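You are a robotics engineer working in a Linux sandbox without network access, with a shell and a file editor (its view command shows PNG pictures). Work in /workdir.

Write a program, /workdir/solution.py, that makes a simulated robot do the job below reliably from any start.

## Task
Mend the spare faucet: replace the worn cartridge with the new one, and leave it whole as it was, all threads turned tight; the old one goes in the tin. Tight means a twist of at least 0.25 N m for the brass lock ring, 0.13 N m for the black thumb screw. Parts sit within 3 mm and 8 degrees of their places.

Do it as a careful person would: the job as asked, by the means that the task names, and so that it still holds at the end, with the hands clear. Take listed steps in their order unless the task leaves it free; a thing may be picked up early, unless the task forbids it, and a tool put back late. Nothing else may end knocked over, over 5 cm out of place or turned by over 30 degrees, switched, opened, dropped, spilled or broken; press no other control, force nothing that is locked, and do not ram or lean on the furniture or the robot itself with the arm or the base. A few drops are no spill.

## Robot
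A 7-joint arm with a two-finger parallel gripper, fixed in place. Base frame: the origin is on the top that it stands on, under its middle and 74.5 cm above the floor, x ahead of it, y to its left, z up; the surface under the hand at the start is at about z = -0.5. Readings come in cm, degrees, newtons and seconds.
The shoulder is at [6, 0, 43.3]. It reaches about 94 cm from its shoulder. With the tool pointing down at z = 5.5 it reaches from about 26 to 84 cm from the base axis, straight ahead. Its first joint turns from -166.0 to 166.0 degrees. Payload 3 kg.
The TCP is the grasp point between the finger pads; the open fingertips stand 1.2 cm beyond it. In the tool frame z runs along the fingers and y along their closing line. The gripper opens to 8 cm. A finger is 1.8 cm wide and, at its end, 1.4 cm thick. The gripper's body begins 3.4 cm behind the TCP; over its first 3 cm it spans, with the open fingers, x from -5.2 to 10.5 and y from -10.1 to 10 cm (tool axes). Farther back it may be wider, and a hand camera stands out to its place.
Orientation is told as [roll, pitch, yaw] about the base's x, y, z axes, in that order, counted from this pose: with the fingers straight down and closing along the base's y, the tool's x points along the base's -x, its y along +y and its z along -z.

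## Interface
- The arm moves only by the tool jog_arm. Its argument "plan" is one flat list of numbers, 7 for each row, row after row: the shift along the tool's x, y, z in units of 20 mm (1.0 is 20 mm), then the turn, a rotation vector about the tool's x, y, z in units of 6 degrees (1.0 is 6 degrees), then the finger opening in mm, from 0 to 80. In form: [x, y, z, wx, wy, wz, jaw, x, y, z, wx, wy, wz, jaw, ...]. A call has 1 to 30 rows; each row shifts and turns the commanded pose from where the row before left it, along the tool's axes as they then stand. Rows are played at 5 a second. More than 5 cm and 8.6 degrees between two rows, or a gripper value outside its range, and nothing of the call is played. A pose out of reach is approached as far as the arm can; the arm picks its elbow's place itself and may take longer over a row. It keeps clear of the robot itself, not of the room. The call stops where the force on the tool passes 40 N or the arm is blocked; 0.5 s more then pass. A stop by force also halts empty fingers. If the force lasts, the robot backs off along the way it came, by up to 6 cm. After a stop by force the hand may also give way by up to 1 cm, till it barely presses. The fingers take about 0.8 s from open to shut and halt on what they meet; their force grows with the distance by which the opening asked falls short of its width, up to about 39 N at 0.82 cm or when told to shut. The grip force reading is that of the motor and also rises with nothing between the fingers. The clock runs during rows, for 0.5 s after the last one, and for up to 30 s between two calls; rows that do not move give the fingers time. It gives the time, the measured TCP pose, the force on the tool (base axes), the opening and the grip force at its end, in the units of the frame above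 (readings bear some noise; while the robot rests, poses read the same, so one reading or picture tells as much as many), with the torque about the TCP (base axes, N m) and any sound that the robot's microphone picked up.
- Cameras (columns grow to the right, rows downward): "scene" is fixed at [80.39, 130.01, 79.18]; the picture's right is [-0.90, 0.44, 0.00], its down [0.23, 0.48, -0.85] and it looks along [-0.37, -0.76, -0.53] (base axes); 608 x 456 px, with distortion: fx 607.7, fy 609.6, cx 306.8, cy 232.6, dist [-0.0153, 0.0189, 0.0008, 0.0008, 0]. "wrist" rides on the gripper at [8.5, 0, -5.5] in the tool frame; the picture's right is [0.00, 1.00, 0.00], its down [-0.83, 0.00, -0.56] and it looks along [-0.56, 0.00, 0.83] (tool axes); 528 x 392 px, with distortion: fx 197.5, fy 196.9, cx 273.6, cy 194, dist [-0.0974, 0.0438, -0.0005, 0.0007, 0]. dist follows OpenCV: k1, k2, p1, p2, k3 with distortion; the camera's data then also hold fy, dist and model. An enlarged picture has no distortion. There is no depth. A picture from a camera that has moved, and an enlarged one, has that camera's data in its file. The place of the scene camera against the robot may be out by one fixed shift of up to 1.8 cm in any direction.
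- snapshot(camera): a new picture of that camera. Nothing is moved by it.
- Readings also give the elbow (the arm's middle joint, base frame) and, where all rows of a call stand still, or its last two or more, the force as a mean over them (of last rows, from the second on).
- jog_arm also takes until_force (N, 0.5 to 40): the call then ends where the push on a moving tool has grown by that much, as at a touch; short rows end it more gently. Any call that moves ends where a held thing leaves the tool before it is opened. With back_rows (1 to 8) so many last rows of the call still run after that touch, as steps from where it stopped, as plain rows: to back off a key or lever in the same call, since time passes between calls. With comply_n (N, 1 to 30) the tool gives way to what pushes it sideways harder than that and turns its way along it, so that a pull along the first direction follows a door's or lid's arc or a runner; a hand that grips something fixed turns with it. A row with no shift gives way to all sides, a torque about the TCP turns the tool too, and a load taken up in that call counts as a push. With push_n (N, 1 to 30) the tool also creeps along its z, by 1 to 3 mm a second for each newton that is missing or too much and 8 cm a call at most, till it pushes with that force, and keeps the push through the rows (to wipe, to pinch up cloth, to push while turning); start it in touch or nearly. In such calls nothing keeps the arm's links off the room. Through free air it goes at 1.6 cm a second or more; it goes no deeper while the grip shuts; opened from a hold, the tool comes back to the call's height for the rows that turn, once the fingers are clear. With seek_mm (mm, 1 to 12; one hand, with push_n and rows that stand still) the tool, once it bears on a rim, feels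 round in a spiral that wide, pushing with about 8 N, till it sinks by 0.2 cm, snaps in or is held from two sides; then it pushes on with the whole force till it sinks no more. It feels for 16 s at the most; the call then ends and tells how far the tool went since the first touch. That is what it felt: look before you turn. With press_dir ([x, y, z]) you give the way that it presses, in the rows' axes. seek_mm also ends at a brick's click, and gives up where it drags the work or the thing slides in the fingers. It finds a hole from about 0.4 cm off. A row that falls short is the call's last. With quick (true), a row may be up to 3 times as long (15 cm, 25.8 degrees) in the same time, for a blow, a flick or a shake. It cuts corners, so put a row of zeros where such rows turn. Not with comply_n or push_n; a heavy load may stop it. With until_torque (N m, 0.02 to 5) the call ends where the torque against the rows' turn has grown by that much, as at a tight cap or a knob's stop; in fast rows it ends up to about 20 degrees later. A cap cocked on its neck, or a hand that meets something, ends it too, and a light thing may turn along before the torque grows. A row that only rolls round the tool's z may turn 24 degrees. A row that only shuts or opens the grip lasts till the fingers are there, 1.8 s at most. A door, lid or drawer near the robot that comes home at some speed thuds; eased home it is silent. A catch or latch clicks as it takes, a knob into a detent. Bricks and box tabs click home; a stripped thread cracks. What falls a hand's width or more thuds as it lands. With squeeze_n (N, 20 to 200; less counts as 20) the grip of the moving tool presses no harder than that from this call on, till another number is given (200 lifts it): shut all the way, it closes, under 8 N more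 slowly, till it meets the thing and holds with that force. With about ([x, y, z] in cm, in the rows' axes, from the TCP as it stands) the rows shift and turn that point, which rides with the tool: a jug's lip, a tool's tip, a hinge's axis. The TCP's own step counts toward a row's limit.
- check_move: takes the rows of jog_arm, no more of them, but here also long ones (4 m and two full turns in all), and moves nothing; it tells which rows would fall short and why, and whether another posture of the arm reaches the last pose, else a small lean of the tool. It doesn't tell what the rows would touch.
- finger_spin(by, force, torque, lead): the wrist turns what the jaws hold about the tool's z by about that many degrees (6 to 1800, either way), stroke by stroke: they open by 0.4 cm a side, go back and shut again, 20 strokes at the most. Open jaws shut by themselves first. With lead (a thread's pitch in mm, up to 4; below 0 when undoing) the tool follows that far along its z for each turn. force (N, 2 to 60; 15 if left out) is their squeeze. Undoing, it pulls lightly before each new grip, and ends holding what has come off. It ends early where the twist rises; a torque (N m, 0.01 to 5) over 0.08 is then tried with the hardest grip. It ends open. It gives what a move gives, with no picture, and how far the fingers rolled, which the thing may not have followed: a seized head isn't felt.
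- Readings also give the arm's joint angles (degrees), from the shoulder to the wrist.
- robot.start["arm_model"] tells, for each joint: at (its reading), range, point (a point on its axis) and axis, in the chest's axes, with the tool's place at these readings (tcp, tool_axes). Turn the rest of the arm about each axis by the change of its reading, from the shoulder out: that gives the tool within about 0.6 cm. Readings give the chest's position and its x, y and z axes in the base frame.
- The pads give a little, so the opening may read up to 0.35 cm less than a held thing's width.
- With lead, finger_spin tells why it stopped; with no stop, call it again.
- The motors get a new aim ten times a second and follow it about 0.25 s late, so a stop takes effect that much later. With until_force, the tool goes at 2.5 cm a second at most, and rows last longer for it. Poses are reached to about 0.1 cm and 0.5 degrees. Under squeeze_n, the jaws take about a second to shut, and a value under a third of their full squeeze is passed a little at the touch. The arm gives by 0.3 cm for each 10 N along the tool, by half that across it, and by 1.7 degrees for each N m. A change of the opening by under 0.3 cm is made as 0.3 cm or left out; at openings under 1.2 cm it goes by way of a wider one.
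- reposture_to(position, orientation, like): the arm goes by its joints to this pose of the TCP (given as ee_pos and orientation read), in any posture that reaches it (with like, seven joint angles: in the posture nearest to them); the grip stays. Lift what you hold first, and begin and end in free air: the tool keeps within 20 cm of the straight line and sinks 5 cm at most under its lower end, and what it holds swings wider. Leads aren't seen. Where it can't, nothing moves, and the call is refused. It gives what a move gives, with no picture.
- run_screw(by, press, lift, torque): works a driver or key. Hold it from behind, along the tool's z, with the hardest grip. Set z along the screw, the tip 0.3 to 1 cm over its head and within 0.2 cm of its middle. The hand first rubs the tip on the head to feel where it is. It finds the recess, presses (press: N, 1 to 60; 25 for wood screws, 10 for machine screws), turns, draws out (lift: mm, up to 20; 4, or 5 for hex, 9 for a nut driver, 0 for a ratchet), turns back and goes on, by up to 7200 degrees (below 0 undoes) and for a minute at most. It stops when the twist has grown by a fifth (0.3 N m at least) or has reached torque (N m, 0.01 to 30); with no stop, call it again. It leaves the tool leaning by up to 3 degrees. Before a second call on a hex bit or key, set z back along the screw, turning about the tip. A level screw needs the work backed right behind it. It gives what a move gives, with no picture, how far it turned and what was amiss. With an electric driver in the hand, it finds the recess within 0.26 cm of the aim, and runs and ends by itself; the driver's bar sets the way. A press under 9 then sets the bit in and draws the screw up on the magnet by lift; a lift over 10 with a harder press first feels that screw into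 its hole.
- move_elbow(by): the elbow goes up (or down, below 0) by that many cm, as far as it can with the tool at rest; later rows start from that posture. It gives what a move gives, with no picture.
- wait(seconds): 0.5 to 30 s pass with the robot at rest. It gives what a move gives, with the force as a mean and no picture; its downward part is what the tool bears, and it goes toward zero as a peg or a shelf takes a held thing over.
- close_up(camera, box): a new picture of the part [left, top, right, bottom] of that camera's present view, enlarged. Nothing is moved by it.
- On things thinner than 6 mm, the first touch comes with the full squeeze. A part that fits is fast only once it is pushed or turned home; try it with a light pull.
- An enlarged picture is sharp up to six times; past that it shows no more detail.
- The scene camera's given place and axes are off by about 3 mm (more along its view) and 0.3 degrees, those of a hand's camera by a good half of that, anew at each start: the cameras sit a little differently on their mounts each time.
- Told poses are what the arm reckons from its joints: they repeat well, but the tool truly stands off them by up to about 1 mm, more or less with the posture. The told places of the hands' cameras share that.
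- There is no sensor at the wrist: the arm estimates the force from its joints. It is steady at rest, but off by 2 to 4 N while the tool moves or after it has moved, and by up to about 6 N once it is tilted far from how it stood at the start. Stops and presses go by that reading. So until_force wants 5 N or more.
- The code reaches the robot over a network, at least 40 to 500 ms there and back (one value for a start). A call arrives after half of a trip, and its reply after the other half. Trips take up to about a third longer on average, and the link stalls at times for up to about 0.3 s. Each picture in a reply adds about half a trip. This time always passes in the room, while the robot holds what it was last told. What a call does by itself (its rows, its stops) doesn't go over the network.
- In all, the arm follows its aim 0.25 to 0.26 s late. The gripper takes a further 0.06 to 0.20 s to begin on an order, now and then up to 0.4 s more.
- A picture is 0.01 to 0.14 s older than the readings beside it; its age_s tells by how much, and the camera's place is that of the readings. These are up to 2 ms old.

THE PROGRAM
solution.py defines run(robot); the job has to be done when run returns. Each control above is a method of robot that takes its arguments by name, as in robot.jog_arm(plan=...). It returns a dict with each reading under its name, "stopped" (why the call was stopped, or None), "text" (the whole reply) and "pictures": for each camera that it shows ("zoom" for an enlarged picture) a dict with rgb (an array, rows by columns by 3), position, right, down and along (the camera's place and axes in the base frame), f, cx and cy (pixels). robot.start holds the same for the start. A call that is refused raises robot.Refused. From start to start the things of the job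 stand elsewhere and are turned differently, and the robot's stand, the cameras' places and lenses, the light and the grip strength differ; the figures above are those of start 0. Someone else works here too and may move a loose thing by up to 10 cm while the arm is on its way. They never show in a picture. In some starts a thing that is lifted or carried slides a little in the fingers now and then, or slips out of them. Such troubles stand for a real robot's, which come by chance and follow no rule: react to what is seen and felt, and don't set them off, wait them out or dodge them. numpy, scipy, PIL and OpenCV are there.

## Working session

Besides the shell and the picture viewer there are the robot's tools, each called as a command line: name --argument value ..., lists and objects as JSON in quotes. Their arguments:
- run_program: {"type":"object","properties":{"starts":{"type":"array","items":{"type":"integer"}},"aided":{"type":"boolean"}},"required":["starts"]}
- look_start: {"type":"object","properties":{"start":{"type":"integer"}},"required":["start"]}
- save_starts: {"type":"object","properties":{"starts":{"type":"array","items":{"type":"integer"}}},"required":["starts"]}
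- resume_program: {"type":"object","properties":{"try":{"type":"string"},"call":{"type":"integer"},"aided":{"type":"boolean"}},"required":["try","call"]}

Start 0 reads:
clock: 0.0
ee_pos: [32.68, 42.07, 35.5]
orientation: [-0.1, 0.0, -0.1]
contact_force: [0.0, 0.0, 0.0]
moment: [0.01, 0.0, 0.0]
width: 8.0
grip_force: 0.1
joint angles: [57.1, -2.8, 0.5, 134.0, 0.0, 48.9, 57.7]
elbow: [9.58, 5.61, 75.29]
chest position: [-0.01, 0.0, 43.31]
chest axes: [[1.0, 0.0, 0.0], [0.0, 1.0, 0.0], [0.0, 0.0, 1.0]]
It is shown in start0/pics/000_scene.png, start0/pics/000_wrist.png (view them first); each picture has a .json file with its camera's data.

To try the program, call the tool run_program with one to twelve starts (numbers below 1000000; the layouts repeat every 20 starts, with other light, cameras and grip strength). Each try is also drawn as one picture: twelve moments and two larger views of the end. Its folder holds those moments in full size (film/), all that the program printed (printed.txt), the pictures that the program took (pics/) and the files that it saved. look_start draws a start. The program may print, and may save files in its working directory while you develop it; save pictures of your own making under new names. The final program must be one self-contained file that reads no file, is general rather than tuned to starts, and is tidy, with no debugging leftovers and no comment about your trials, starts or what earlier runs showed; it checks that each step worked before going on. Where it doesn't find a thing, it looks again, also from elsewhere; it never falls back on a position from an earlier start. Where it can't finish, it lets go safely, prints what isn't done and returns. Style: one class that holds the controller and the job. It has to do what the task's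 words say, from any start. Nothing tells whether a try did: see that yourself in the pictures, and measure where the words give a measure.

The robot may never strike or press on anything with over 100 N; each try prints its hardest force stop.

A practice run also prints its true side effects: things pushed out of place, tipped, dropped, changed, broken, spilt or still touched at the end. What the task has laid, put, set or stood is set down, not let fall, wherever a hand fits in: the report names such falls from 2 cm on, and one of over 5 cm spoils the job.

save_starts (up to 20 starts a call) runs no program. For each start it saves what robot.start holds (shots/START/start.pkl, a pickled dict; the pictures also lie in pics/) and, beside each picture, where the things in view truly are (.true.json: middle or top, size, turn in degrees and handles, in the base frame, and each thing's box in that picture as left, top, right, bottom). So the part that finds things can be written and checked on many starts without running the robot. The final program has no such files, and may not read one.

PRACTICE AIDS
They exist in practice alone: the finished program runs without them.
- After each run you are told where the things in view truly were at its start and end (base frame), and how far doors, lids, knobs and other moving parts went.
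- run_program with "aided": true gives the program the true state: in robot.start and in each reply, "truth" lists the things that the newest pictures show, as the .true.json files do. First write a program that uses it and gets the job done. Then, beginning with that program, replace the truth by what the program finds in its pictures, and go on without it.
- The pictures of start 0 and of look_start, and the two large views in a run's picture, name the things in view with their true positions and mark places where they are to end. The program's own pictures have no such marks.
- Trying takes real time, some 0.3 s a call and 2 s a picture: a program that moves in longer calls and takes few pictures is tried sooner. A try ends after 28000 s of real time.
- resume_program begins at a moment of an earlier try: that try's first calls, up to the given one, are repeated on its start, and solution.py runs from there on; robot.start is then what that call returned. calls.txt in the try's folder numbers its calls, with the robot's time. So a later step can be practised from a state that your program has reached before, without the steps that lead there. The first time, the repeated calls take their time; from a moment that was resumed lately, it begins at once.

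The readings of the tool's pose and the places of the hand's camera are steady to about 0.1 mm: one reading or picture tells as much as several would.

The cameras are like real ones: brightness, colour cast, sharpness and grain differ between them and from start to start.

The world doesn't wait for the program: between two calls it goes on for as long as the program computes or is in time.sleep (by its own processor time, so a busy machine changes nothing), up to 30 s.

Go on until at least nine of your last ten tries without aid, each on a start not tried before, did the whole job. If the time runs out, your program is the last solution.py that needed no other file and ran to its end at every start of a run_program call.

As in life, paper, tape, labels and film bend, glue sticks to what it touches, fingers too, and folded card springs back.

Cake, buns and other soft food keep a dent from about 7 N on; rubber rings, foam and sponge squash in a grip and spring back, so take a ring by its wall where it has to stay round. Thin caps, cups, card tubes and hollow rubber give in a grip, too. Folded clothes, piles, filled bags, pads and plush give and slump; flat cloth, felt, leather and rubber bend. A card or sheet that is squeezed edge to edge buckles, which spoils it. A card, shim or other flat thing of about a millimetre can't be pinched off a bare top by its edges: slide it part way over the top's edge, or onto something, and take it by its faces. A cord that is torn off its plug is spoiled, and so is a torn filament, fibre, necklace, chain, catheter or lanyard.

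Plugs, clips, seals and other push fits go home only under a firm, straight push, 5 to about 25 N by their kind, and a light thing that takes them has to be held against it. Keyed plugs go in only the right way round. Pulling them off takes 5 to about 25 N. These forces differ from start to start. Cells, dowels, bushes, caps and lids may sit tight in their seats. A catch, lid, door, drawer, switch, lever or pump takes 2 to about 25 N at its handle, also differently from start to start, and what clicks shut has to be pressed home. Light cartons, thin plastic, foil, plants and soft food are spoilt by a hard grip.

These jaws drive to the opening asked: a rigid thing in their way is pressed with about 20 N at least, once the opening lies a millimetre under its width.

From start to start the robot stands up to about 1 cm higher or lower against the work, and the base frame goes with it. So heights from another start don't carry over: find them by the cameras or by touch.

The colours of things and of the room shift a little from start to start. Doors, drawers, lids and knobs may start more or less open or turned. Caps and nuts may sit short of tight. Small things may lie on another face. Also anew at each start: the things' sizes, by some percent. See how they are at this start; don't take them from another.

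```bash
cd /workdir; ls -laR . | head -50; cat start0/pics/*.json; nproc; python3 -c "import cv2, scipy, numpy; print(cv2.__version__, scipy.__version__, numpy.__version__)"
```

```text
.:
total 16
drwxr-xr-x  4 agent agent 4096 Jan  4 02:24 .
drwxr-xr-x 22 root  root  4096 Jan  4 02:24 ..
drwxr-xr-x  2 agent agent 4096 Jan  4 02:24 pics
drwxr-xr-x  3 agent agent 4096 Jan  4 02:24 start0

./pics:
total 8
drwxr-xr-x 2 agent agent 4096 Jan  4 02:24 .
drwxr-xr-x 4 agent agent 4096 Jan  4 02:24 ..

./start0:
total 12
drwxr-xr-x 3 agent agent 4096 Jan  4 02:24 .
drwxr-xr-x 4 agent agent 4096 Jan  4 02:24 ..
drwxr-xr-x 2 agent agent 4096 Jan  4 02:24 pics

./start0/pics:
total 640
drwxr-xr-x 2 agent agent   4096 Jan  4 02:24 .
drwxr-xr-x 3 agent agent   4096 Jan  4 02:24 ..
-rw-r--r-- 1 agent agent    274 Jan  1  1970 000_scene.json
-rw-r--r-- 1 agent agent 331060 Jan  1  1970 000_scene.png
-rw-r--r-- 1 agent agent    270 Jan  1  1970 000_wrist.json
-rw-r--r-- 1 agent agent 303689 Jan  1  1970 000_wrist.png
{"position": [80.39, 130.01, 79.18], "right": [-0.8987, 0.4386, 0.0], "down": [0.2336, 0.4788, -0.8463], "along": [-0.3711, -0.7605, -0.5328], "f": 607.7, "cx": 306.8, "cy": 232.6, "fy": 609.6, "dist": [-0.0153, 0.0189, 0.0008, 0.0008, 0], "model": "radial", "age_s": 0.063}{"position": [24.18, 42.08, 41.02], "right": [0.0026, 1.0, 0.0001], "down": [0.8271, -0.0022, 0.562], "along": [0.562, -0.0014, -0.8271], "f": 197.5, "cx": 273.6, "cy": 194.0, "fy": 196.9, "dist": [-0.0974, 0.0438, -0.0005, 0.0007, 0], "model": "radial", "age_s": 0.023}2
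4.12.0 1.16.1 2.3.5
```

View /workdir/start0/pics/000_scene.png

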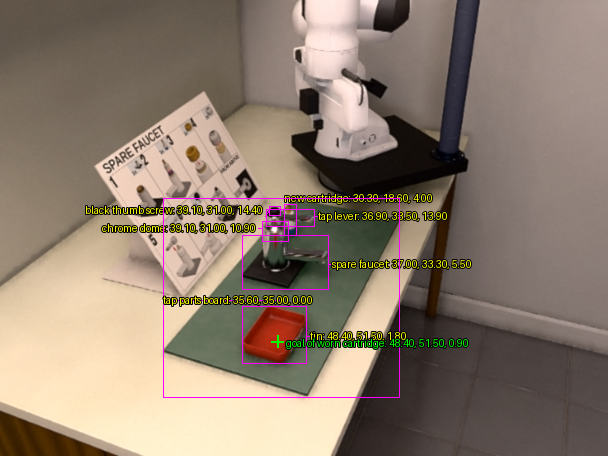

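View /workdir/start0/pics/000_wrist.png

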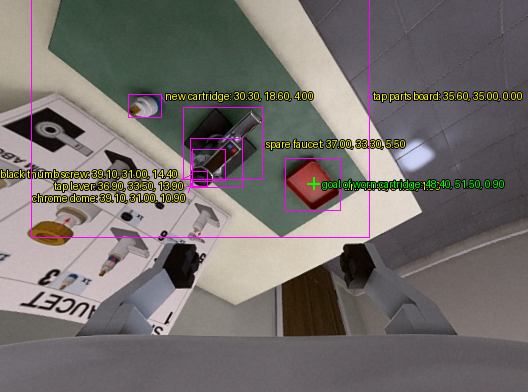

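save_starts --starts '[0,1,2,3,4,5,6,7,8,9,10,11,12,13,14,15,16,17,18,19]'

```text
shots/0: start.pkl, pics/000_scene.true.json, pics/000_wrist.true.json
shots/1: start.pkl, pics/000_scene.true.json, pics/000_wrist.true.json
shots/2: start.pkl, pics/000_scene.true.json, pics/000_wrist.true.json
shots/3: start.pkl, pics/000_scene.true.json, pics/000_wrist.true.json
shots/4: start.pkl, pics/000_scene.true.json, pics/000_wrist.true.json
shots/5: start.pkl, pics/000_scene.true.json, pics/000_wrist.true.json
shots/6: start.pkl, pics/000_scene.true.json, pics/000_wrist.true.json
shots/7: start.pkl, pics/000_scene.true.json, pics/000_wrist.true.json
shots/8: start.pkl, pics/000_scene.true.json, pics/000_wrist.true.json
shots/9: start.pkl, pics/000_scene.true.json, pics/000_wrist.true.json
shots/10: start.pkl, pics/000_scene.true.json, pics/000_wrist.true.json
shots/11: start.pkl, pics/000_scene.true.json, pics/000_wrist.true.json
shots/12: start.pkl, pics/000_scene.true.json, pics/000_wrist.true.json
shots/13: start.pkl, pics/000_scene.true.json, pics/000_wrist.true.json
shots/14: start.pkl, pics/000_scene.true.json, pics/000_wrist.true.json
shots/15: start.pkl, pics/000_scene.true.json, pics/000_wrist.true.json
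shots/16: start.pkl, pics/000_scene.true.json, pics/000_wrist.true.json
shots/17: start.pkl, pics/000_scene.true.json, pics/000_wrist.true.json
shots/18: start.pkl, pics/000_scene.true.json, pics/000_wrist.true.json
shots/19: start.pkl, pics/000_scene.true.json, pics/000_wrist.true.json
```

```bash
cd /workdir; ls -R shots | head -30; cat shots/0/pics/*.true.json; python3 -c "
import pickle
d=pickle.load(open('shots/0/start.pkl','rb'))
for k,v in d.items():
    if k!='pictures': print(k,v)
for k,v in d['pictures'].items():
    print(k,{a:b for a,b in v.items() if a!='rgb'})
"
```

```text
shots:
0
1
10
11
12
13
14
15
16
17
18
19
2
3
4
5
6
7
8
9

shots/0:
pics
start.pkl

shots/0/pics:
000_scene.json
000_scene.png
000_scene.true.json
{"time_s": 0.0, "things": [{"name": "new cartridge", "centre": [30.3, 18.6, 4.0], "size": [3.4, 3.4, 7.2], "yaw": -57.0, "tilt": 0, "foot_top_z": [0.4, 7.7], "box": [284, 204, 296, 235]}, {"name": "tap lever", "centre": [36.9, 33.5, 13.9], "size": [3.7, 10.4, 2.8], "yaw": -138.0, "tilt": 0, "foot_top_z": [12.5, 15.3], "box": [266, 209, 314, 226]}, {"name": "chrome dome", "centre": [39.1, 31.0, 10.9], "size": [5.3, 5.3, 2.8], "yaw": -138.0, "tilt": 0, "foot_top_z": [9.5, 12.3], "box": [262, 221, 288, 241]}, {"name": "black thumb screw", "centre": [39.1, 31.0, 14.4], "size": [2.2, 2.2, 2.5], "yaw": -138.0, "tilt": 0, "foot_top_z": [13.2, 15.6], "box": [269, 206, 280, 215]}, {"name": "scrap", "top": [48.4, 51.5, 0.9], "size": [10.9, 7.8], "yaw": -138.0}, {"name": "spare faucet", "centre": [37.0, 33.3, 5.5], "size": [11.8, 17.1, 10.2], "yaw": -138.0, "tilt": 0, "foot_top_z": [0.4, 10.6], "box": [242, 235, 328, 289]}, {"name": "tap parts board", "centre": [35.6, 35.0, 0.0], "size": [61.5, 28.7, 0.9], "yaw": -138.0, "tilt": 0, "foot_top_z": [-0.5,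 0.4], "box": [163, 198, 399, 397]}, {"name": "tin", "centre": [48.4, 51.5, 1.8], "size": [11.6, 8.4, 2.7], "yaw": -138.0, "tilt": 0, "foot_top_z": [0.4, 3.1], "box": [242, 306, 306, 363]}]}{"time_s": 0.0, "things": [{"name": "new cartridge", "centre": [30.3, 18.6, 4.0], "size": [3.4, 3.4, 7.2], "yaw": -57.0, "tilt": 0, "foot_top_z": [0.4, 7.7], "box": [128, 94, 161, 117]}, {"name": "tap lever", "centre": [36.9, 33.5, 13.9], "size": [3.7, 10.4, 2.8], "yaw": -138.0, "tilt": 0, "foot_top_z": [12.5, 15.3], "box": [190, 138, 242, 187]}, {"name": "chrome dome", "centre": [39.1, 31.0, 10.9], "size": [5.3, 5.3, 2.8], "yaw": -138.0, "tilt": 0, "foot_top_z": [9.5, 12.3], "box": [192, 149, 225, 181]}, {"name": "black thumb screw", "centre": [39.1, 31.0, 14.4], "size": [2.2, 2.2, 2.5], "yaw": -138.0, "tilt": 0, "foot_top_z": [13.2, 15.6], "box": [192, 171, 207, 186]}, {"name": "scrap", "top": [48.4, 51.5, 0.9], "size": [10.9, 7.8], "yaw": -138.0}, {"name": "spare faucet", "centre": [37.0, 33.3, 5.5], "size": [11.8, 17.1, 10.2], "yaw": -138.0, "tilt": 0, "foot_top_z": [0.4, 10.6], "box": [183, 107, 262, 179]}, {"name": "tap parts board", "centre": [35.6, 35.0, 0.0], "size": [61.5, 28.7, 0.9], "yaw": -138.0, "tilt": 0, "foot_top_z": [-0.5, 0.4], "box": [31, -40, 369, 237]}, {"name": "tin", "centre": [48.4, 51.5, 1.8], "size": [11.6, 8.4, 2.7], "yaw": -138.0, "tilt": 0, "foot_top_z": [0.4, 3.1], "box": [285, 158, 340, 210]}]}stopped None
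text clock: 0.0
ee_pos: [32.68, 42.07, 35.5]
orientation: [-0.1, 0.0, -0.1]
contact_force: [0.0, 0.0, 0.0]
moment: [0.01, 0.0, 0.0]
width: 8.0
grip_force: 0.1
joint angles: [57.1, -2.8, 0.5, 134.0, 0.0, 48.9, 57.7]
elbow: [9.58, 5.61, 75.29]
chest position: [-0.01, 0.0, 43.31]
chest axes: [[1.0, 0.0, 0.0], [0.0, 1.0, 0.0], [0.0, 0.0, 1.0]]
clock 0.0
ee_pos [32.68, 42.07, 35.5]
orientation [-0.1, 0.0, -0.1]
contact_force [0.0, 0.0, 0.0]
moment [0.01, 0.0, 0.0]
width 8.0
grip_force 0.1
joint angles [57.1, -2.8, 0.5, 134.0, 0.0, 48.9, 57.7]
elbow [9.58, 5.61, 75.29]
chest position [-0.01, 0.0, 43.31]
chest axes [[1.0, 0.0, 0.0], [0.0, 1.0, 0.0], [0.0, 0.0, 1.0]]
arm_model {'at': [57.08, -2.83, 0.54, 133.98, 0.0, 48.9, 57.72], 'range': [[-164.0, 164.0], [-99.0, 99.0], [-164.0, 164.0], [6.0, 174.0], [-164.0, 164.0], [-33.0, 179.0], [-209.0, 119.0]], 'point': [[6.0, 0.0, 0.0], [6.0, 0.0, 0.0], [5.15, -1.31, 31.56], [9.56, 5.65, 31.97], [27.96, 34.65, 12.92], [27.96, 34.65, 12.92], [32.67, 42.07, 2.21]], 'axis': [[0.0, 0.0, 1.0], [-0.8395, 0.5434, 0.0], [-0.0269, -0.0415, 0.9988], [-0.8446, 0.5354, -0.0005], [0.4035, 0.6359, -0.6579], [-0.8446, 0.5354, -0.0005], [0.0, -0.001, -1.0]], 'slides': [False, False, False, False, False, False, False], 'tcp': [32.67, 42.06, -7.79], 'tool_axes': [[-1.0, 0.0015, 0.0], [0.0015, 1.0, -0.001], [0.0, -0.001, -1.0]]}
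scene {'position': array([ 80.39, 130.01,  79.18]), 'right': array([-0.8987,  0.4386,  0.    ]), 'down': array([ 0.2336,  0.4788, -0.8463]), 'along': array([-0.3711, -0.7605, -0.5328]), 'f': 607.7, 'cx': 306.8, 'cy': 232.6, 'fy': 609.6, 'dist': array([-0.0153,  0.0189,  0.0008,  0.0008,  0.    ]), 'model': 'radial', 'age_s': 0.063}
wrist {'position': array([24.18, 42.08, 41.02]), 'right': array([2.6e-03, 1.0e+00, 1.0e-04]), 'down': array([ 0.8271, -0.0022,  0.562 ]), 'along': array([ 0.562 , -0.0014, -0.8271]), 'f': 197.5, 'cx': 273.6, 'cy': 194.0, 'fy': 196.9, 'dist': array([-0.0974,  0.0438, -0.0005,  0.0007,  0.    ]), 'model': 'radial', 'age_s': 0.023}
```

```bash
cd /workdir; cat > mont.py <<'E'
import sys,cv2,numpy as np
def mont(files,out,cols,w=None):
    ims=[cv2.imread(f) if isinstance(f,str) else f for f in files]
    if w is None: w=ims[0].shape[1]
    ims=[cv2.resize(i,(w,int(i.shape[0]*w/i.shape[1])),interpolation=cv2.INTER_AREA if i.shape[1]>w else cv2.INTER_CUBIC) for i in ims]
    h=max(i.shape[0] for i in ims)
    rows=(len(ims)+cols-1)//cols
    M=np.zeros((rows*h,cols*w,3),np.uint8)
    for k,i in enumerate(ims):
        r,c=divmod(k,cols); M[r*h:r*h+i.shape[0],c*w:c*w+w]=i
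        if isinstance(files[k],str): cv2.putText(M,files[k][-34:],(c*w+3,r*h+12),0,0.4,(0,255,255),1)
    cv2.imwrite(out,M)
if __name__=='__main__':
    mont(sys.argv[4:],sys.argv[1],int(sys.argv[2]),int(sys.argv[3]))
E
python3 mont.py m1.png 5 400 $(for i in $(seq 0 19); do echo shots/$i/pics/000_scene.png; done); python3 mont.py m2.png 5 400 $(for i in $(seq 0 19); do echo shots/$i/pics/000_wrist.png; done)
python3 -c "
import json,pickle
for i in range(20):
    d=pickle.load(open(f'shots/{i}/start.pkl','rb'))
    print(i,d['ee_pos'],d['orientation'],d['joint angles'],d['pictures']['scene']['position'])
    T={}
    for c in ('scene','wrist'):
        for t in json.load(open(f'shots/{i}/pics/000_{c}.true.json'))['things']: T[t['name']]=t
    for n,t in T.items(): print('    ',n,t.get('centre',t.get('top')),t['size'],t['yaw'],t.get('tilt'),t.get('foot_top_z'))
"
```

```text
0 [32.68, 42.07, 35.5] [-0.1, 0.0, -0.1] [57.1, -2.8, 0.5, 134.0, 0.0, 48.9, 57.7] [ 80.39 130.01  79.18]
     new cartridge [30.3, 18.6, 4.0] [3.4, 3.4, 7.2] -57.0 0 [0.4, 7.7]
     tap lever [36.9, 33.5, 13.9] [3.7, 10.4, 2.8] -138.0 0 [12.5, 15.3]
     chrome dome [39.1, 31.0, 10.9] [5.3, 5.3, 2.8] -138.0 0 [9.5, 12.3]
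     black thumb screw [39.1, 31.0, 14.4] [2.2, 2.2, 2.5] -138.0 0 [13.2, 15.6]
     scrap [48.4, 51.5, 0.9] [10.9, 7.8] -138.0 None None
     spare faucet [37.0, 33.3, 5.5] [11.8, 17.1, 10.2] -138.0 0 [0.4, 10.6]
     tap parts board [35.6, 35.0, 0.0] [61.5, 28.7, 0.9] -138.0 0 [-0.5, 0.4]
     tin [48.4, 51.5, 1.8] [11.6, 8.4, 2.7] -138.0 0 [0.4, 3.1]
1 [10.85, 54.6, 37.37] [0.0, 0.0, 0.0] [85.1, 3.6, -0.1, 122.9, 0.0, 53.5, 84.9] [ -7.42 111.1   70.25]
     new cartridge [21.2, 30.7, 3.5] [3.3, 3.3, 7.1] -32.0 0 [-0.1, 7.0]
     tap lever [21.1, 47.2, 13.1] [3.7, 10.2, 2.7] -101.0 2 [11.6, 14.6]
     chrome dome [24.3, 46.5, 10.2] [5.2, 5.2, 2.8] -101.0 0 [8.8, 11.6]
     black thumb screw [24.3, 46.5, 13.7] [2.1, 2.1, 2.4] 116.0 0 [12.5, 14.9]
     scrap [19.2, 69.1, 0.3] [9.6, 8.9] -101.0 None None
     spare faucet [21.2, 47.1, 4.9] [11.6, 16.8, 10.0] -101.0 0 [-0.1, 9.9]
     tap parts board [19.0, 47.6, -0.5] [62.9, 29.7, 0.9] -101.0 0 [-1.0, -0.1]
     tin [19.2, 69.1, 1.1] [10.2, 9.5, 2.4] -101.0 0 [-0.1, 2.3]
2 [41.13, -1.14, 40.42] [0.0, 0.0, 0.0] [13.7, -34.9, -15.1, 155.1, -10.0, 59.2, 6.4] [ 25.45  40.94 103.02]
     new cartridge [51.4, 17.1, 3.8] [3.2, 3.2, 6.8] 82.0 0 [0.4, 7.2]
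     tap lever [54.6, 31.7, 13.1] [3.5, 9.8, 2.6] -141.0 0 [11.8, 14.5]
     chrome dome [56.6, 29.2, 10.3] [5.0, 5.0, 2.7] -141.0 0 [9.0, 11.7]
     black thumb screw [56.6, 29.2, 13.6] [2.0, 2.0, 2.3] -141.0 0 [12.5, 14.8]
     scrap [67.7, 49.6, 0.8] [10.1, 8.8] -141.0 None None
     tap leaflet [69.7, 10.2, 13.1] [42.9, 19.7, 27.1] -140.0 0 [-0.5, 26.7]
3 [20.02, 37.3, 32.9] [0.1, 0.0, 0.1] [68.3, -16.8, 1.2, 153.7, 0.5, 43.1, 68.9] [25.33 56.21 96.85]
     new cartridge [25.8, 16.5, 3.7] [3.3, 3.3, 7.0] -78.0 0 [0.2, 7.2]
     tap lever [43.5, 32.7, 13.3] [3.6, 10.1, 2.7] -141.0 1 [11.8, 14.7]
     chrome dome [45.5, 30.2, 10.4] [5.1, 5.1, 2.8] -141.0 0 [9.0, 11.8]
     black thumb screw [45.5, 30.2, 13.8] [2.1, 2.1, 2.4] -36.0 0 [12.6, 15.0]
     scrap [55.4, 50.1, 0.7] [11.2, 8.8] -141.0 None None
     spare faucet [43.6, 32.6, 5.2] [11.4, 16.6, 9.9] -141.0 0 [0.2, 10.1]
     tap parts board [42.2, 34.3, -0.2] [60.0, 29.2, 0.8] -141.0 0 [-0.6, 0.2]
4 [18.01, 39.67, 41.49] [0.0, 0.0, 0.1] [70.6, -22.1, 2.4, 144.3, 1.0, 57.8, 72.2] [17.57 62.05 94.68]
     new cartridge [32.4, 30.0, 4.1] [3.2, 3.2, 6.9] -84.0 0 [0.7, 7.6]
     tap lever [42.3, 45.1, 13.4] [3.6, 9.9, 2.7] -128.0 2 [11.9, 14.9]
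     chrome dome [44.8, 43.1, 10.7] [5.0, 5.0, 2.7] -128.0 0 [9.3, 12.0]
     black thumb screw [44.8, 43.1, 14.1] [2.1, 2.1, 2.3] -108.0 0 [12.9, 15.3]
     scrap [50.3, 64.8, 1.1] [11.2, 8.3] -128.0 None None
5 [33.64, 29.72, 32.7] [0.0, 0.0, 0.0] [44.8, -15.2, 2.4, 152.4, 0.9, 42.8, 46.4] [49.44 22.55 98.48]
     new cartridge [28.8, 1.2, 3.9] [3.4, 3.4, 7.3] -175.0 0 [0.2, 7.6]
     tap lever [51.8, 4.6, 13.8] [3.8, 10.6, 2.8] -176.0 3 [12.1, 15.4]
     chrome dome [52.0, 1.2, 10.9] [5.4, 5.4, 2.9] -176.0 0 [9.4, 12.3]
     black thumb screw [52.0, 1.2, 14.5] [2.2, 2.2, 2.5] 177.0 0 [13.3, 15.8]
     scrap [71.6, 11.8, 0.6] [10.4, 7.8] -176.0 None None
     tap parts board [51.6, 6.6, -0.2] [60.4, 28.8, 0.8] -176.0 0 [-0.6, 0.2]
     spare faucet [51.8, 4.5, 5.4] [12.0, 17.4, 10.4] -176.0 0 [0.2, 10.6]
6 [15.07, 34.4, 37.1] [0.1, 0.0, 0.0] [72.8, -30.1, 2.5, 157.8, 1.6, 52.1, 74.0] [34.33 75.33 95.5 ]
     new cartridge [30.3, 30.7, 3.3] [3.2, 3.2, 6.8] 91.0 0 [-0.1, 6.7]
     tap lever [35.4, 40.3, 12.5] [3.5, 9.8, 2.6] -125.0 2 [11.0, 14.0]
     chrome dome [38.0, 38.4, 9.8] [5.0, 5.0, 2.7] -125.0 0 [8.4, 11.1]
     black thumb screw [38.0, 38.4, 13.2] [2.0, 2.0, 2.3] 169.0 0 [12.0, 14.3]
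     scrap [42.5, 60.8, 0.3] [10.1, 8.2] -125.0 None None
     spare faucet [35.6, 40.2, 4.7] [11.1, 16.2, 9.6] -125.0 0 [-0.1, 9.5]
     tap parts board [33.7, 41.5, -0.5] [62.1, 29.9, 0.9] -125.0 0 [-0.9, -0.1]
7 [40.23, 27.11, 38.27] [0.0, 0.0, 0.0] [36.6, -15.6, 1.8, 143.3, 0.6, 52.2, 37.9] [99.25 73.51 65.07]
     new cartridge [42.2, 12.8, 4.3] [3.3, 3.3, 7.1] 106.0 0 [0.8, 7.9]
     tap lever [50.6, 25.5, 13.9] [3.7, 10.2, 2.7] -143.0 3 [12.2, 15.5]
     chrome dome [52.6, 22.9, 11.1] [5.2, 5.2, 2.8] -143.0 0 [9.7, 12.5]
     black thumb screw [52.6, 22.9, 14.6] [2.1, 2.1, 2.4] 8.0 0 [13.4, 15.8]
     scrap [63.1, 42.0, 1.2] [10.9, 8.1] -143.0 None None
     spare faucet [50.7, 25.4, 5.8] [11.6, 16.8, 10.0] -143.0 0 [0.8, 10.8]
     tap parts board [49.4, 27.1, 0.3] [59.1, 28.7, 0.9] -143.0 0 [-0.1, 0.8]
8 [17.55, 40.04, 33.19] [0.0, 0.1, -0.1] [71.9, -13.9, 2.1, 150.3, 0.8, 43.7, 73.4] [32.44 75.48 91.75]
     new cartridge [33.9, 27.0, 4.3] [3.4, 3.4, 7.2] 116.0 0 [0.7, 7.9]
     tap lever [48.2, 40.5, 14.2] [3.7, 10.4, 2.8] -139.0 0 [12.8, 15.6]
     chrome dome [50.4, 38.0, 11.2] [5.3, 5.3, 2.9] -139.0 0 [9.8, 12.6]
     black thumb screw [50.4, 38.0, 14.7] [2.2, 2.2, 2.5] -139.0 0 [13.5, 16.0]
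     scrap [59.7, 58.5, 1.1] [10.2, 8.4] -139.0 None None
     spare faucet [48.3, 40.4, 5.8] [11.8, 17.2, 10.3] -139.0 0 [0.7, 10.9]
     tap parts board [46.9, 42.1, 0.2] [61.1, 29.2, 0.9] -139.0 0 [-0.2, 0.7]
9 [45.92, -15.69, 33.09] [0.0, 0.0, 0.1] [14.5, -14.5, -36.6, 147.9, -12.3, 44.5, -12.3] [68.37 33.29 91.99]
     new cartridge [28.6, -1.7, 3.9] [3.2, 3.2, 6.8] 163.0 0 [0.4, 7.3]
     tap lever [46.3, 8.6, 13.2] [3.5, 9.8, 2.6] -169.0 0 [11.8, 14.5]
     chrome dome [46.8, 5.5, 10.3] [5.0, 5.0, 2.7] -169.0 0 [9.0, 11.7]
     black thumb screw [46.8, 5.5, 13.7] [2.0, 2.0, 2.3] -169.0 0 [12.5, 14.8]
     scrap [65.0, 17.8, 0.8] [11.2, 7.9] -169.0 None None
     tap leaflet [47.9, -19.5, 13.0] [42.4, 19.4, 26.8] -172.0 0 [-0.4, 26.3]
     spare faucet [46.3, 8.4, 5.3] [11.1, 16.2, 9.6] -169.0 0 [0.4, 10.1]
     tap parts board [45.9, 10.5, 0.0] [60.0, 27.8, 0.9] -169.0 0 [-0.4, 0.4]
10 [-9.59, 43.98, 33.36] [0.0, 0.0, 0.0] [60.8, -8.8, 48.8, 141.1, 9.4, 45.1, 102.6] [-13.88  66.21  98.68]
     new cartridge [11.0, 34.8, 3.6] [3.4, 3.4, 7.3] -148.0 0 [-0.1, 7.3]
     tap lever [8.9, 48.4, 13.5] [3.8, 10.6, 2.8] -102.0 3 [11.8, 15.2]
     chrome dome [12.3, 47.7, 10.6] [5.4, 5.4, 2.9] -102.0 0 [9.1, 12.0]
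     black thumb screw [12.3, 47.7, 14.2] [2.2, 2.2, 2.5] -110.0 0 [13.0, 15.5]
     scrap [7.5, 70.6, 0.4] [9.7, 8.8] -102.0 None None
     spare faucet [9.1, 48.3, 5.1] [12.0, 17.5, 10.4] -102.0 0 [-0.1, 10.3]
     tap parts board [6.9, 48.8, -0.5] [63.8, 29.3, 0.8] -102.0 0 [-0.9, -0.1]
11 [47.04, 29.09, 40.62] [0.0, 0.0, 0.0] [32.1, -6.0, 3.2, 129.4, 0.4, 56.6, 35.0] [59.03 63.08 96.05]
     new cartridge [43.1, 17.2, 3.7] [3.3, 3.3, 7.2] 125.0 0 [0.1, 7.2]
     tap lever [47.4, 28.9, 13.3] [3.7, 10.3, 2.8] -142.0 2 [11.8, 14.9]
     chrome dome [49.4, 26.3, 10.5] [5.3, 5.3, 2.8] -142.0 0 [9.1, 11.9]
     black thumb screw [49.4, 26.3, 14.0] [2.1, 2.1, 2.4] -85.0 0 [12.8, 15.3]
     scrap [59.9, 45.7, 0.5] [10.0, 8.8] -142.0 None None
     spare faucet [47.5, 28.7, 5.2] [11.7, 17.0, 10.1] -142.0 0 [0.1, 10.2]
     tap parts board [46.2, 30.4, -0.3] [60.0, 28.0, 0.8] -142.0 0 [-0.7, 0.1]
12 [9.17, 49.73, 39.16] [0.0, 0.0, 0.0] [70.7, -6.0, 15.4, 131.5, 1.9, 54.3, 84.9] [-25.28 126.34  98.22]
     new cartridge [17.0, 26.5, 3.7] [3.2, 3.2, 6.9] -163.0 0 [0.2, 7.1]
     tap lever [16.2, 44.2, 13.0] [3.6, 10.0, 2.7] -101.0 3 [11.4, 14.6]
     chrome dome [19.4, 43.6, 10.2] [5.1, 5.1, 2.7] -101.0 0 [8.9, 11.6]
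     black thumb screw [19.4, 43.6, 13.7] [2.1, 2.1, 2.4] -38.0 0 [12.5, 14.9]
     scrap [14.3, 65.0, 0.6] [10.6, 8.2] -101.0 None None
     spare faucet [16.4, 44.2, 5.1] [11.3, 16.5, 9.8] -101.0 0 [0.2, 10.0]
     tap parts board [14.2, 44.6, -0.2] [59.5, 29.0, 0.9] -101.0 0 [-0.7, 0.2]
     tin [14.3, 65.0, 1.5] [11.2, 8.8, 2.7] -101.0 0 [0.2, 2.9]
13 [35.93, 24.46, 36.16] [0.0, 0.0, 0.1] [36.0, -22.9, 3.3, 153.5, 1.7, 49.4, 37.9] [49.16 97.31 72.1 ]
     new cartridge [32.0, 13.5, 3.9] [3.3, 3.3, 7.0] -140.0 0 [0.4, 7.4]
     tap lever [42.6, 27.5, 13.3] [3.6, 10.1, 2.7] -142.0 3 [11.7, 14.9]
     chrome dome [44.6, 24.9, 10.5] [5.1, 5.1, 2.8] -142.0 0 [9.1, 11.9]
     black thumb screw [44.6, 24.9, 14.0] [2.1, 2.1, 2.4] -70.0 0 [12.8, 15.2]
     scrap [55.6, 45.1, 0.8] [10.8, 8.7] -142.0 None None
     spare faucet [42.7, 27.3, 5.3] [11.4, 16.6, 9.9] -142.0 0 [0.4, 10.3]
     tap parts board [41.3, 29.1, -0.1] [62.7, 29.3, 0.9] -142.0 0 [-0.5, 0.4]
     tap leaflet [53.3, 1.8, 13.4] [43.9, 20.1, 27.8] -137.0 0 [-0.5, 27.2]
14 [48.03, 28.74, 32.22] [0.0, 0.0, -0.1] [34.0, 2.0, 0.4, 133.6, 0.0, 44.5, 34.4] [88.5  81.27 67.7 ]
     new cartridge [46.0, 16.6, 3.7] [3.2, 3.2, 7.0] -3.0 0 [0.2, 7.2]
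     tap lever [54.0, 21.9, 13.1] [3.6, 10.0, 2.7] -145.0 2 [11.6, 14.7]
     chrome dome [55.9, 19.3, 10.3] [5.1, 5.1, 2.7] -145.0 0 [8.9, 11.7]
     black thumb screw [55.9, 19.3, 13.8] [2.1, 2.1, 2.4] 174.0 0 [12.6, 15.0]
     scrap [68.2, 39.0, 0.6] [10.6, 8.9] -145.0 None None
     spare faucet [54.1, 21.8, 5.2] [11.4, 16.5, 9.8] -145.0 0 [0.2, 10.1]
     tap parts board [52.9, 23.5, -0.2] [63.9, 28.2, 0.8] -145.0 0 [-0.6, 0.2]
     tin [68.2, 39.0, 1.5] [11.2, 9.5, 2.5] -145.0 0 [0.2, 2.7]
     tap leaflet [69.1, -2.4, 13.7] [45.3, 20.8, 28.6] -154.0 0 [-0.6, 28.0]
15 [47.54, 9.56, 40.9] [0.0, 0.0, 0.0] [11.5, -19.5, 1.4, 142.9, 0.6, 56.6, 12.5] [-10.35  26.93  62.62]
     new cartridge [53.3, 7.5, 4.0] [3.2, 3.2, 6.8] 175.0 0 [0.6, 7.4]
     tap lever [56.4, 21.3, 13.3] [3.5, 9.8, 2.6] -148.0 0 [12.0, 14.7]
     chrome dome [58.1, 18.6, 10.5] [5.0, 5.0, 2.7] -148.0 0 [9.2, 11.9]
     black thumb screw [58.1, 18.6, 13.8] [2.0, 2.0, 2.3] -148.0 0 [12.7, 15.0]
     scrap [70.9, 37.4, 1.0] [9.8, 8.7] -148.0 None None
     spare faucet [56.5, 21.2, 5.4] [11.1, 16.2, 9.6] -148.0 0 [0.6, 10.3]
     tap leaflet [68.0, -4.6, 12.9] [41.7, 19.1, 26.3] -153.0 0 [-0.3, 26.1]
     tap parts board [55.3, 23.0, 0.2] [62.2, 28.2, 0.9] -148.0 0 [-0.3, 0.6]
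16 [31.2, 41.55, 34.06] [0.0, 0.0, 0.0] [56.6, -3.5, 2.2, 137.2, 0.1, 46.2, 58.6] [48.12 57.45 97.49]
     new cartridge [35.9, 17.4, 3.9] [3.3, 3.3, 7.1] 116.0 0 [0.3, 7.5]
     tap lever [48.7, 34.4, 13.6] [3.7, 10.2, 2.8] -132.0 1 [12.1, 15.0]
     chrome dome [51.1, 32.2, 10.7] [5.2, 5.2, 2.8] -132.0 0 [9.3, 12.1]
     black thumb screw [51.1, 32.2, 14.2] [2.1, 2.1, 2.4] 2.0 0 [12.9, 15.4]
     scrap [57.9, 53.7, 0.7] [10.5, 7.9] -132.0 None None
     spare faucet [48.8, 34.3, 5.4] [11.6, 16.9, 10.1] -132.0 0 [0.3, 10.4]
     tap parts board [47.1, 35.8, -0.1] [61.1, 29.4, 0.9] -132.0 0 [-0.5, 0.3]
     tin [57.9, 53.7, 1.7] [11.1, 8.5, 2.6] -132.0 0 [0.3, 3.0]
17 [41.67, 24.83, 34.28] [0.0, 0.0, 0.0] [32.9, -12.1, 1.9, 146.5, 0.6, 45.6, 34.4] [ 53.11  71.3  130.05]
     new cartridge [45.5, 23.4, 3.5] [3.3, 3.3, 7.0] 94.0 0 [0.0, 7.0]
     tap lever [55.2, 26.4, 12.9] [3.6, 10.1, 2.7] -147.0 3 [11.3, 14.5]
     chrome dome [57.0, 23.7, 10.1] [5.1, 5.1, 2.8] -147.0 0 [8.8, 11.5]
     black thumb screw [57.0, 23.7, 13.6] [2.1, 2.1, 2.4] -128.0 0 [12.4, 14.8]
     scrap [69.2, 42.5, 0.4] [10.9, 7.9] -147.0 None None
     spare faucet [55.3, 26.3, 4.9] [11.4, 16.6, 9.9] -147.0 0 [0.0, 9.9]
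     tap parts board [54.2, 28.1, -0.4] [61.0, 28.6, 0.9] -147.0 0 [-0.9, 0.0]
18 [33.72, 28.15, 34.7] [0.1, 0.0, 0.0] [44.0, -19.6, 1.5, 153.1, 0.8, 46.5, 44.8] [ 51.46  37.75 100.25]
     new cartridge [42.4, 3.1, 3.6] [3.3, 3.3, 7.0] 171.0 0 [0.1, 7.1]
     tap lever [56.0, 13.5, 13.1] [3.6, 10.1, 2.7] -166.0 0 [11.8, 14.5]
     chrome dome [56.8, 10.4, 10.2] [5.1, 5.1, 2.8] -166.0 0 [8.8, 11.6]
     black thumb screw [56.8, 10.4, 13.6] [2.1, 2.1, 2.4] -166.0 0 [12.4, 14.8]
     scrap [74.8, 24.2, 0.4] [11.3, 8.3] -166.0 None None
     spare faucet [56.1, 13.4, 5.0] [11.4, 16.6, 9.9] -166.0 0 [0.1, 10.0]
     tap parts board [55.6, 15.5, -0.4] [61.6, 29.3, 0.9] -166.0 0 [-0.8, 0.1]
19 [25.65, 31.9, 40.09] [0.0, -0.1, 0.2] [56.1, -28.8, 2.3, 152.1, 1.1, 56.7, 57.3] [18.94 45.57 93.45]
     new cartridge [44.5, 25.9, 3.6] [3.3, 3.3, 7.1] 103.0 0 [0.1, 7.2]
     tap lever [49.1, 40.6, 13.3] [3.7, 10.2, 2.7] -133.0 0 [11.9, 14.7]
     chrome dome [51.5, 38.4, 10.3] [5.2, 5.2, 2.8] -133.0 0 [9.0, 11.7]
     black thumb screw [51.5, 38.4, 13.8] [2.1, 2.1, 2.4] -68.0 0 [12.6, 15.0]
     scrap [58.6, 59.5, 0.5] [11.0, 7.8] -133.0 None None
```

View /workdir/m1.png

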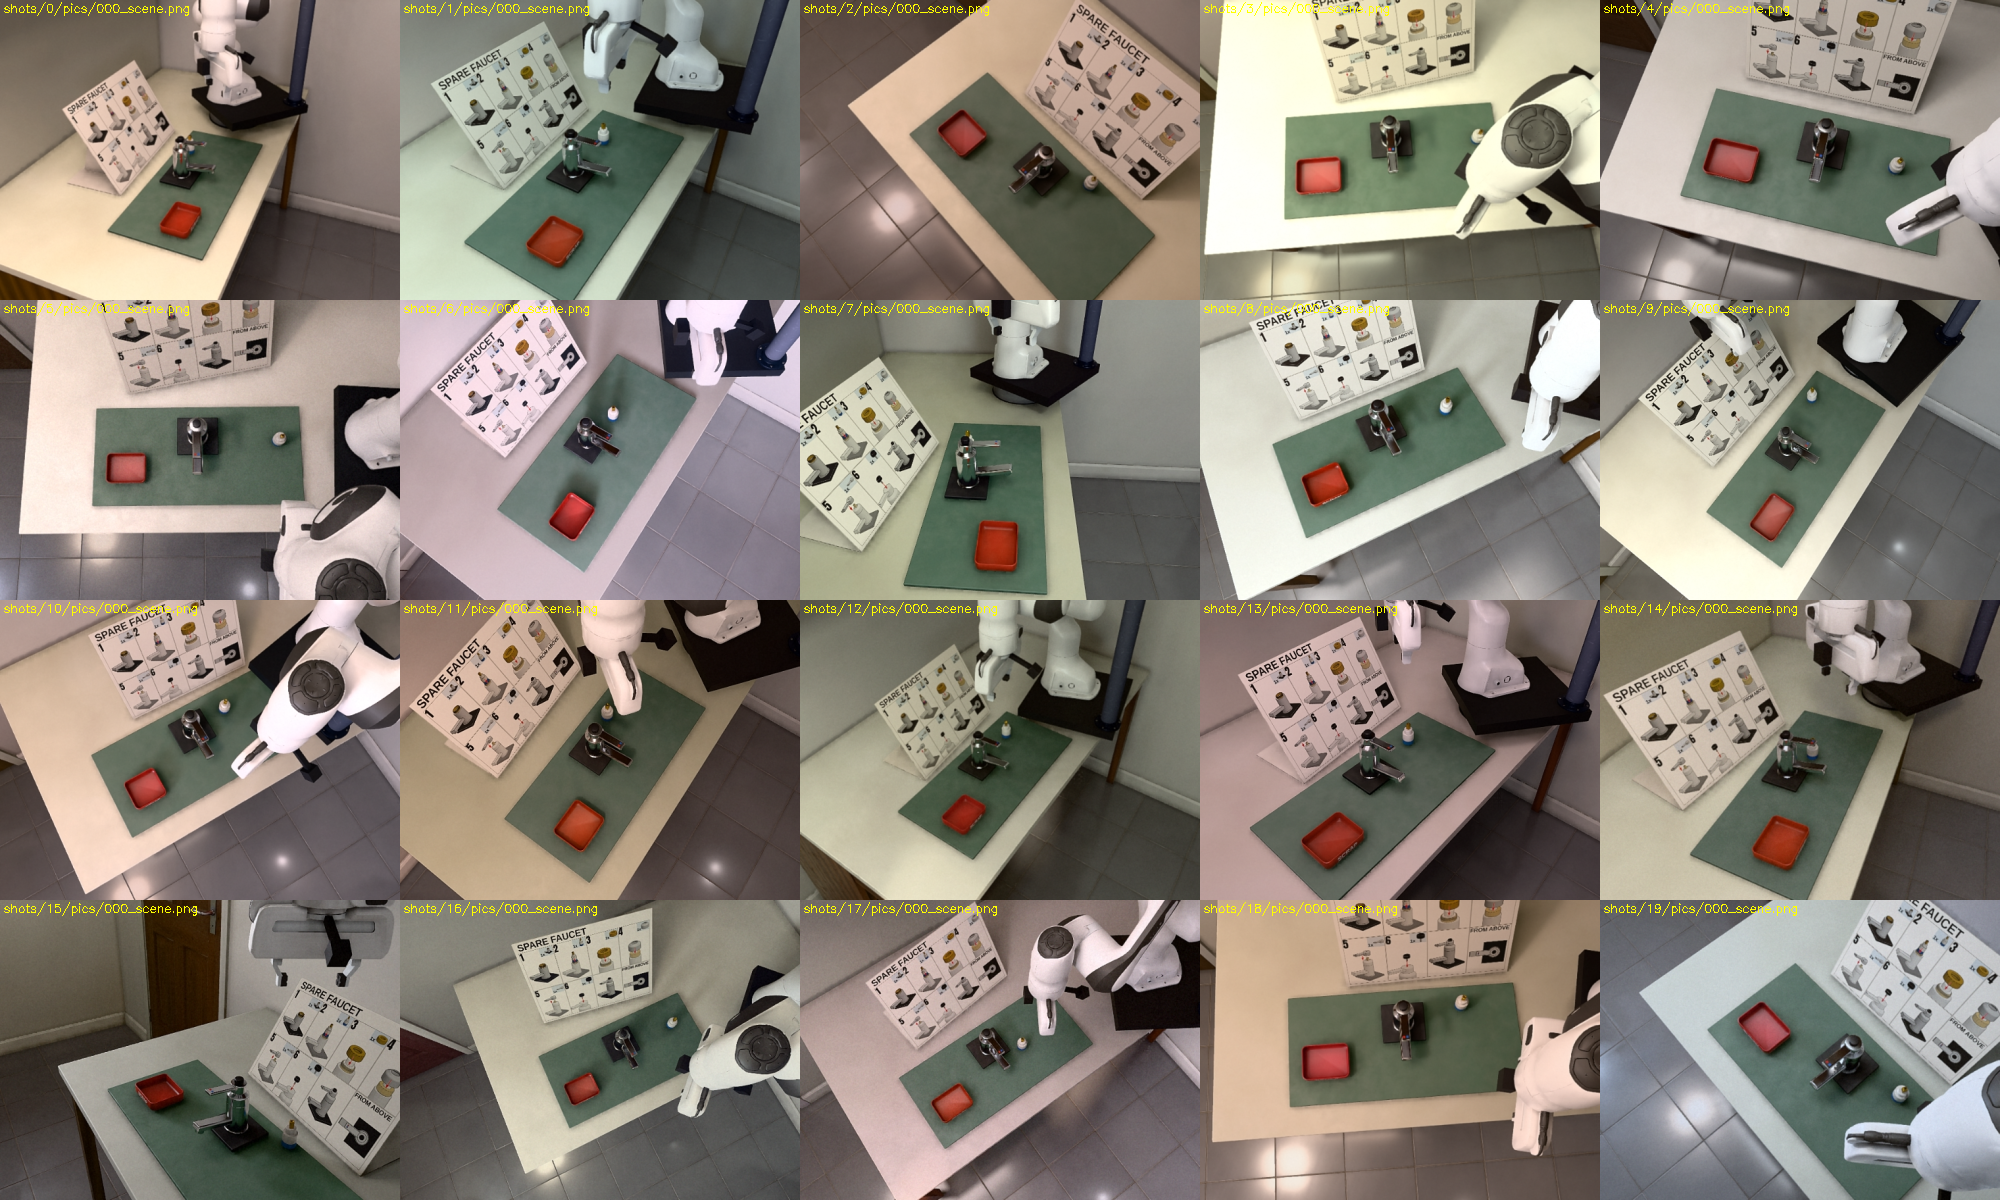

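View /workdir/m2.png

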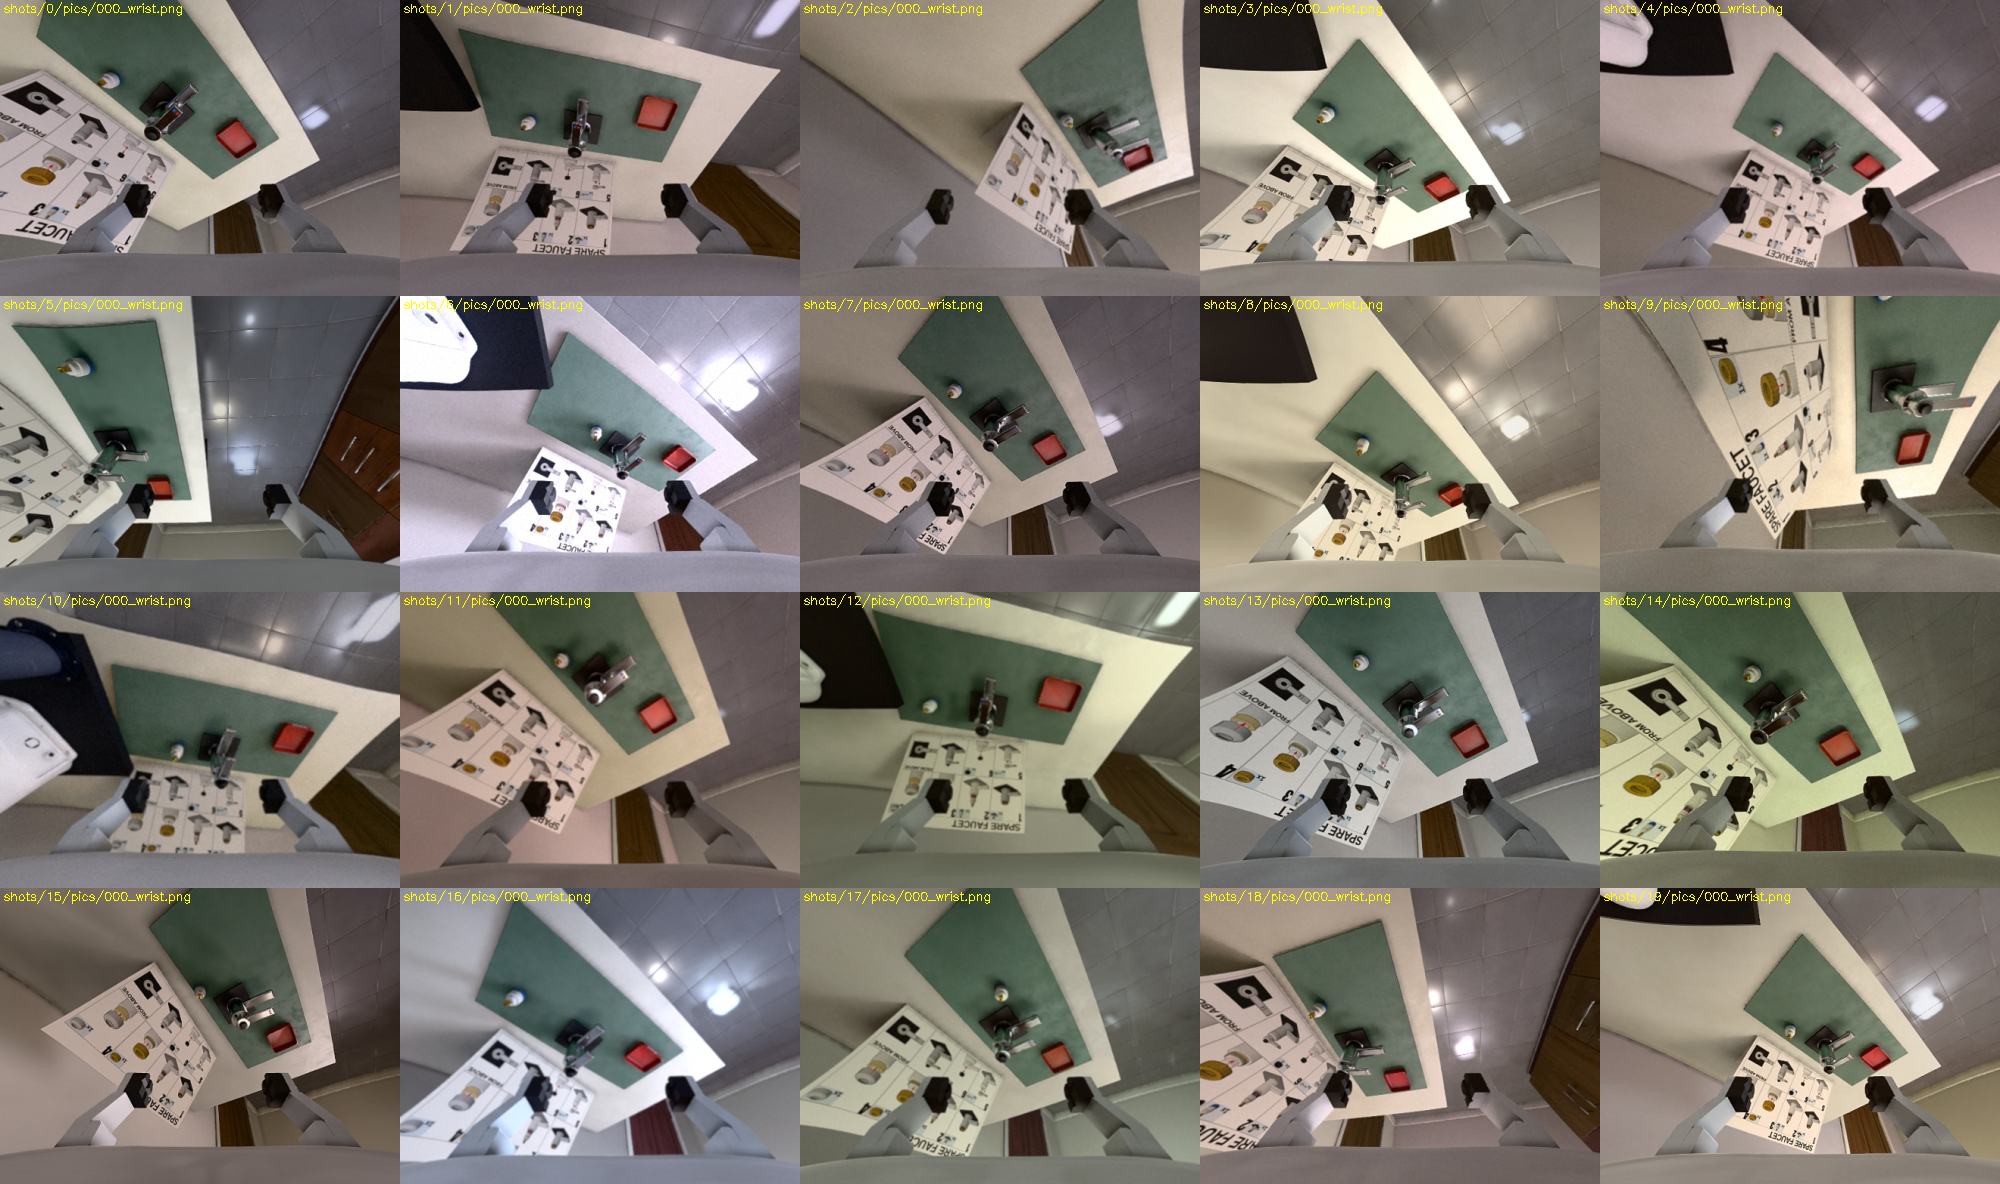

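```bash
cd /workdir; cat > solution.py <<'E'
import numpy as np
def run(robot):
    print(robot.start.get('truth'))
    for b in ([45,75,295,300],[60,130,140,220],[120,105,200,190],[160,85,240,160],[195,75,270,150],[110,195,190,285],[155,175,235,255],[195,150,260,230],[225,135,295,210],[215,190,330,295],[285,180,335,230]):
        r=robot.close_up(camera='scene',box=b)
        print({k:(v if k!='rgb' else v.shape) for k,v in r['pictures']['zoom'].items()})
    print(r['text'], r.keys())
E
```

```text
(no output)
```

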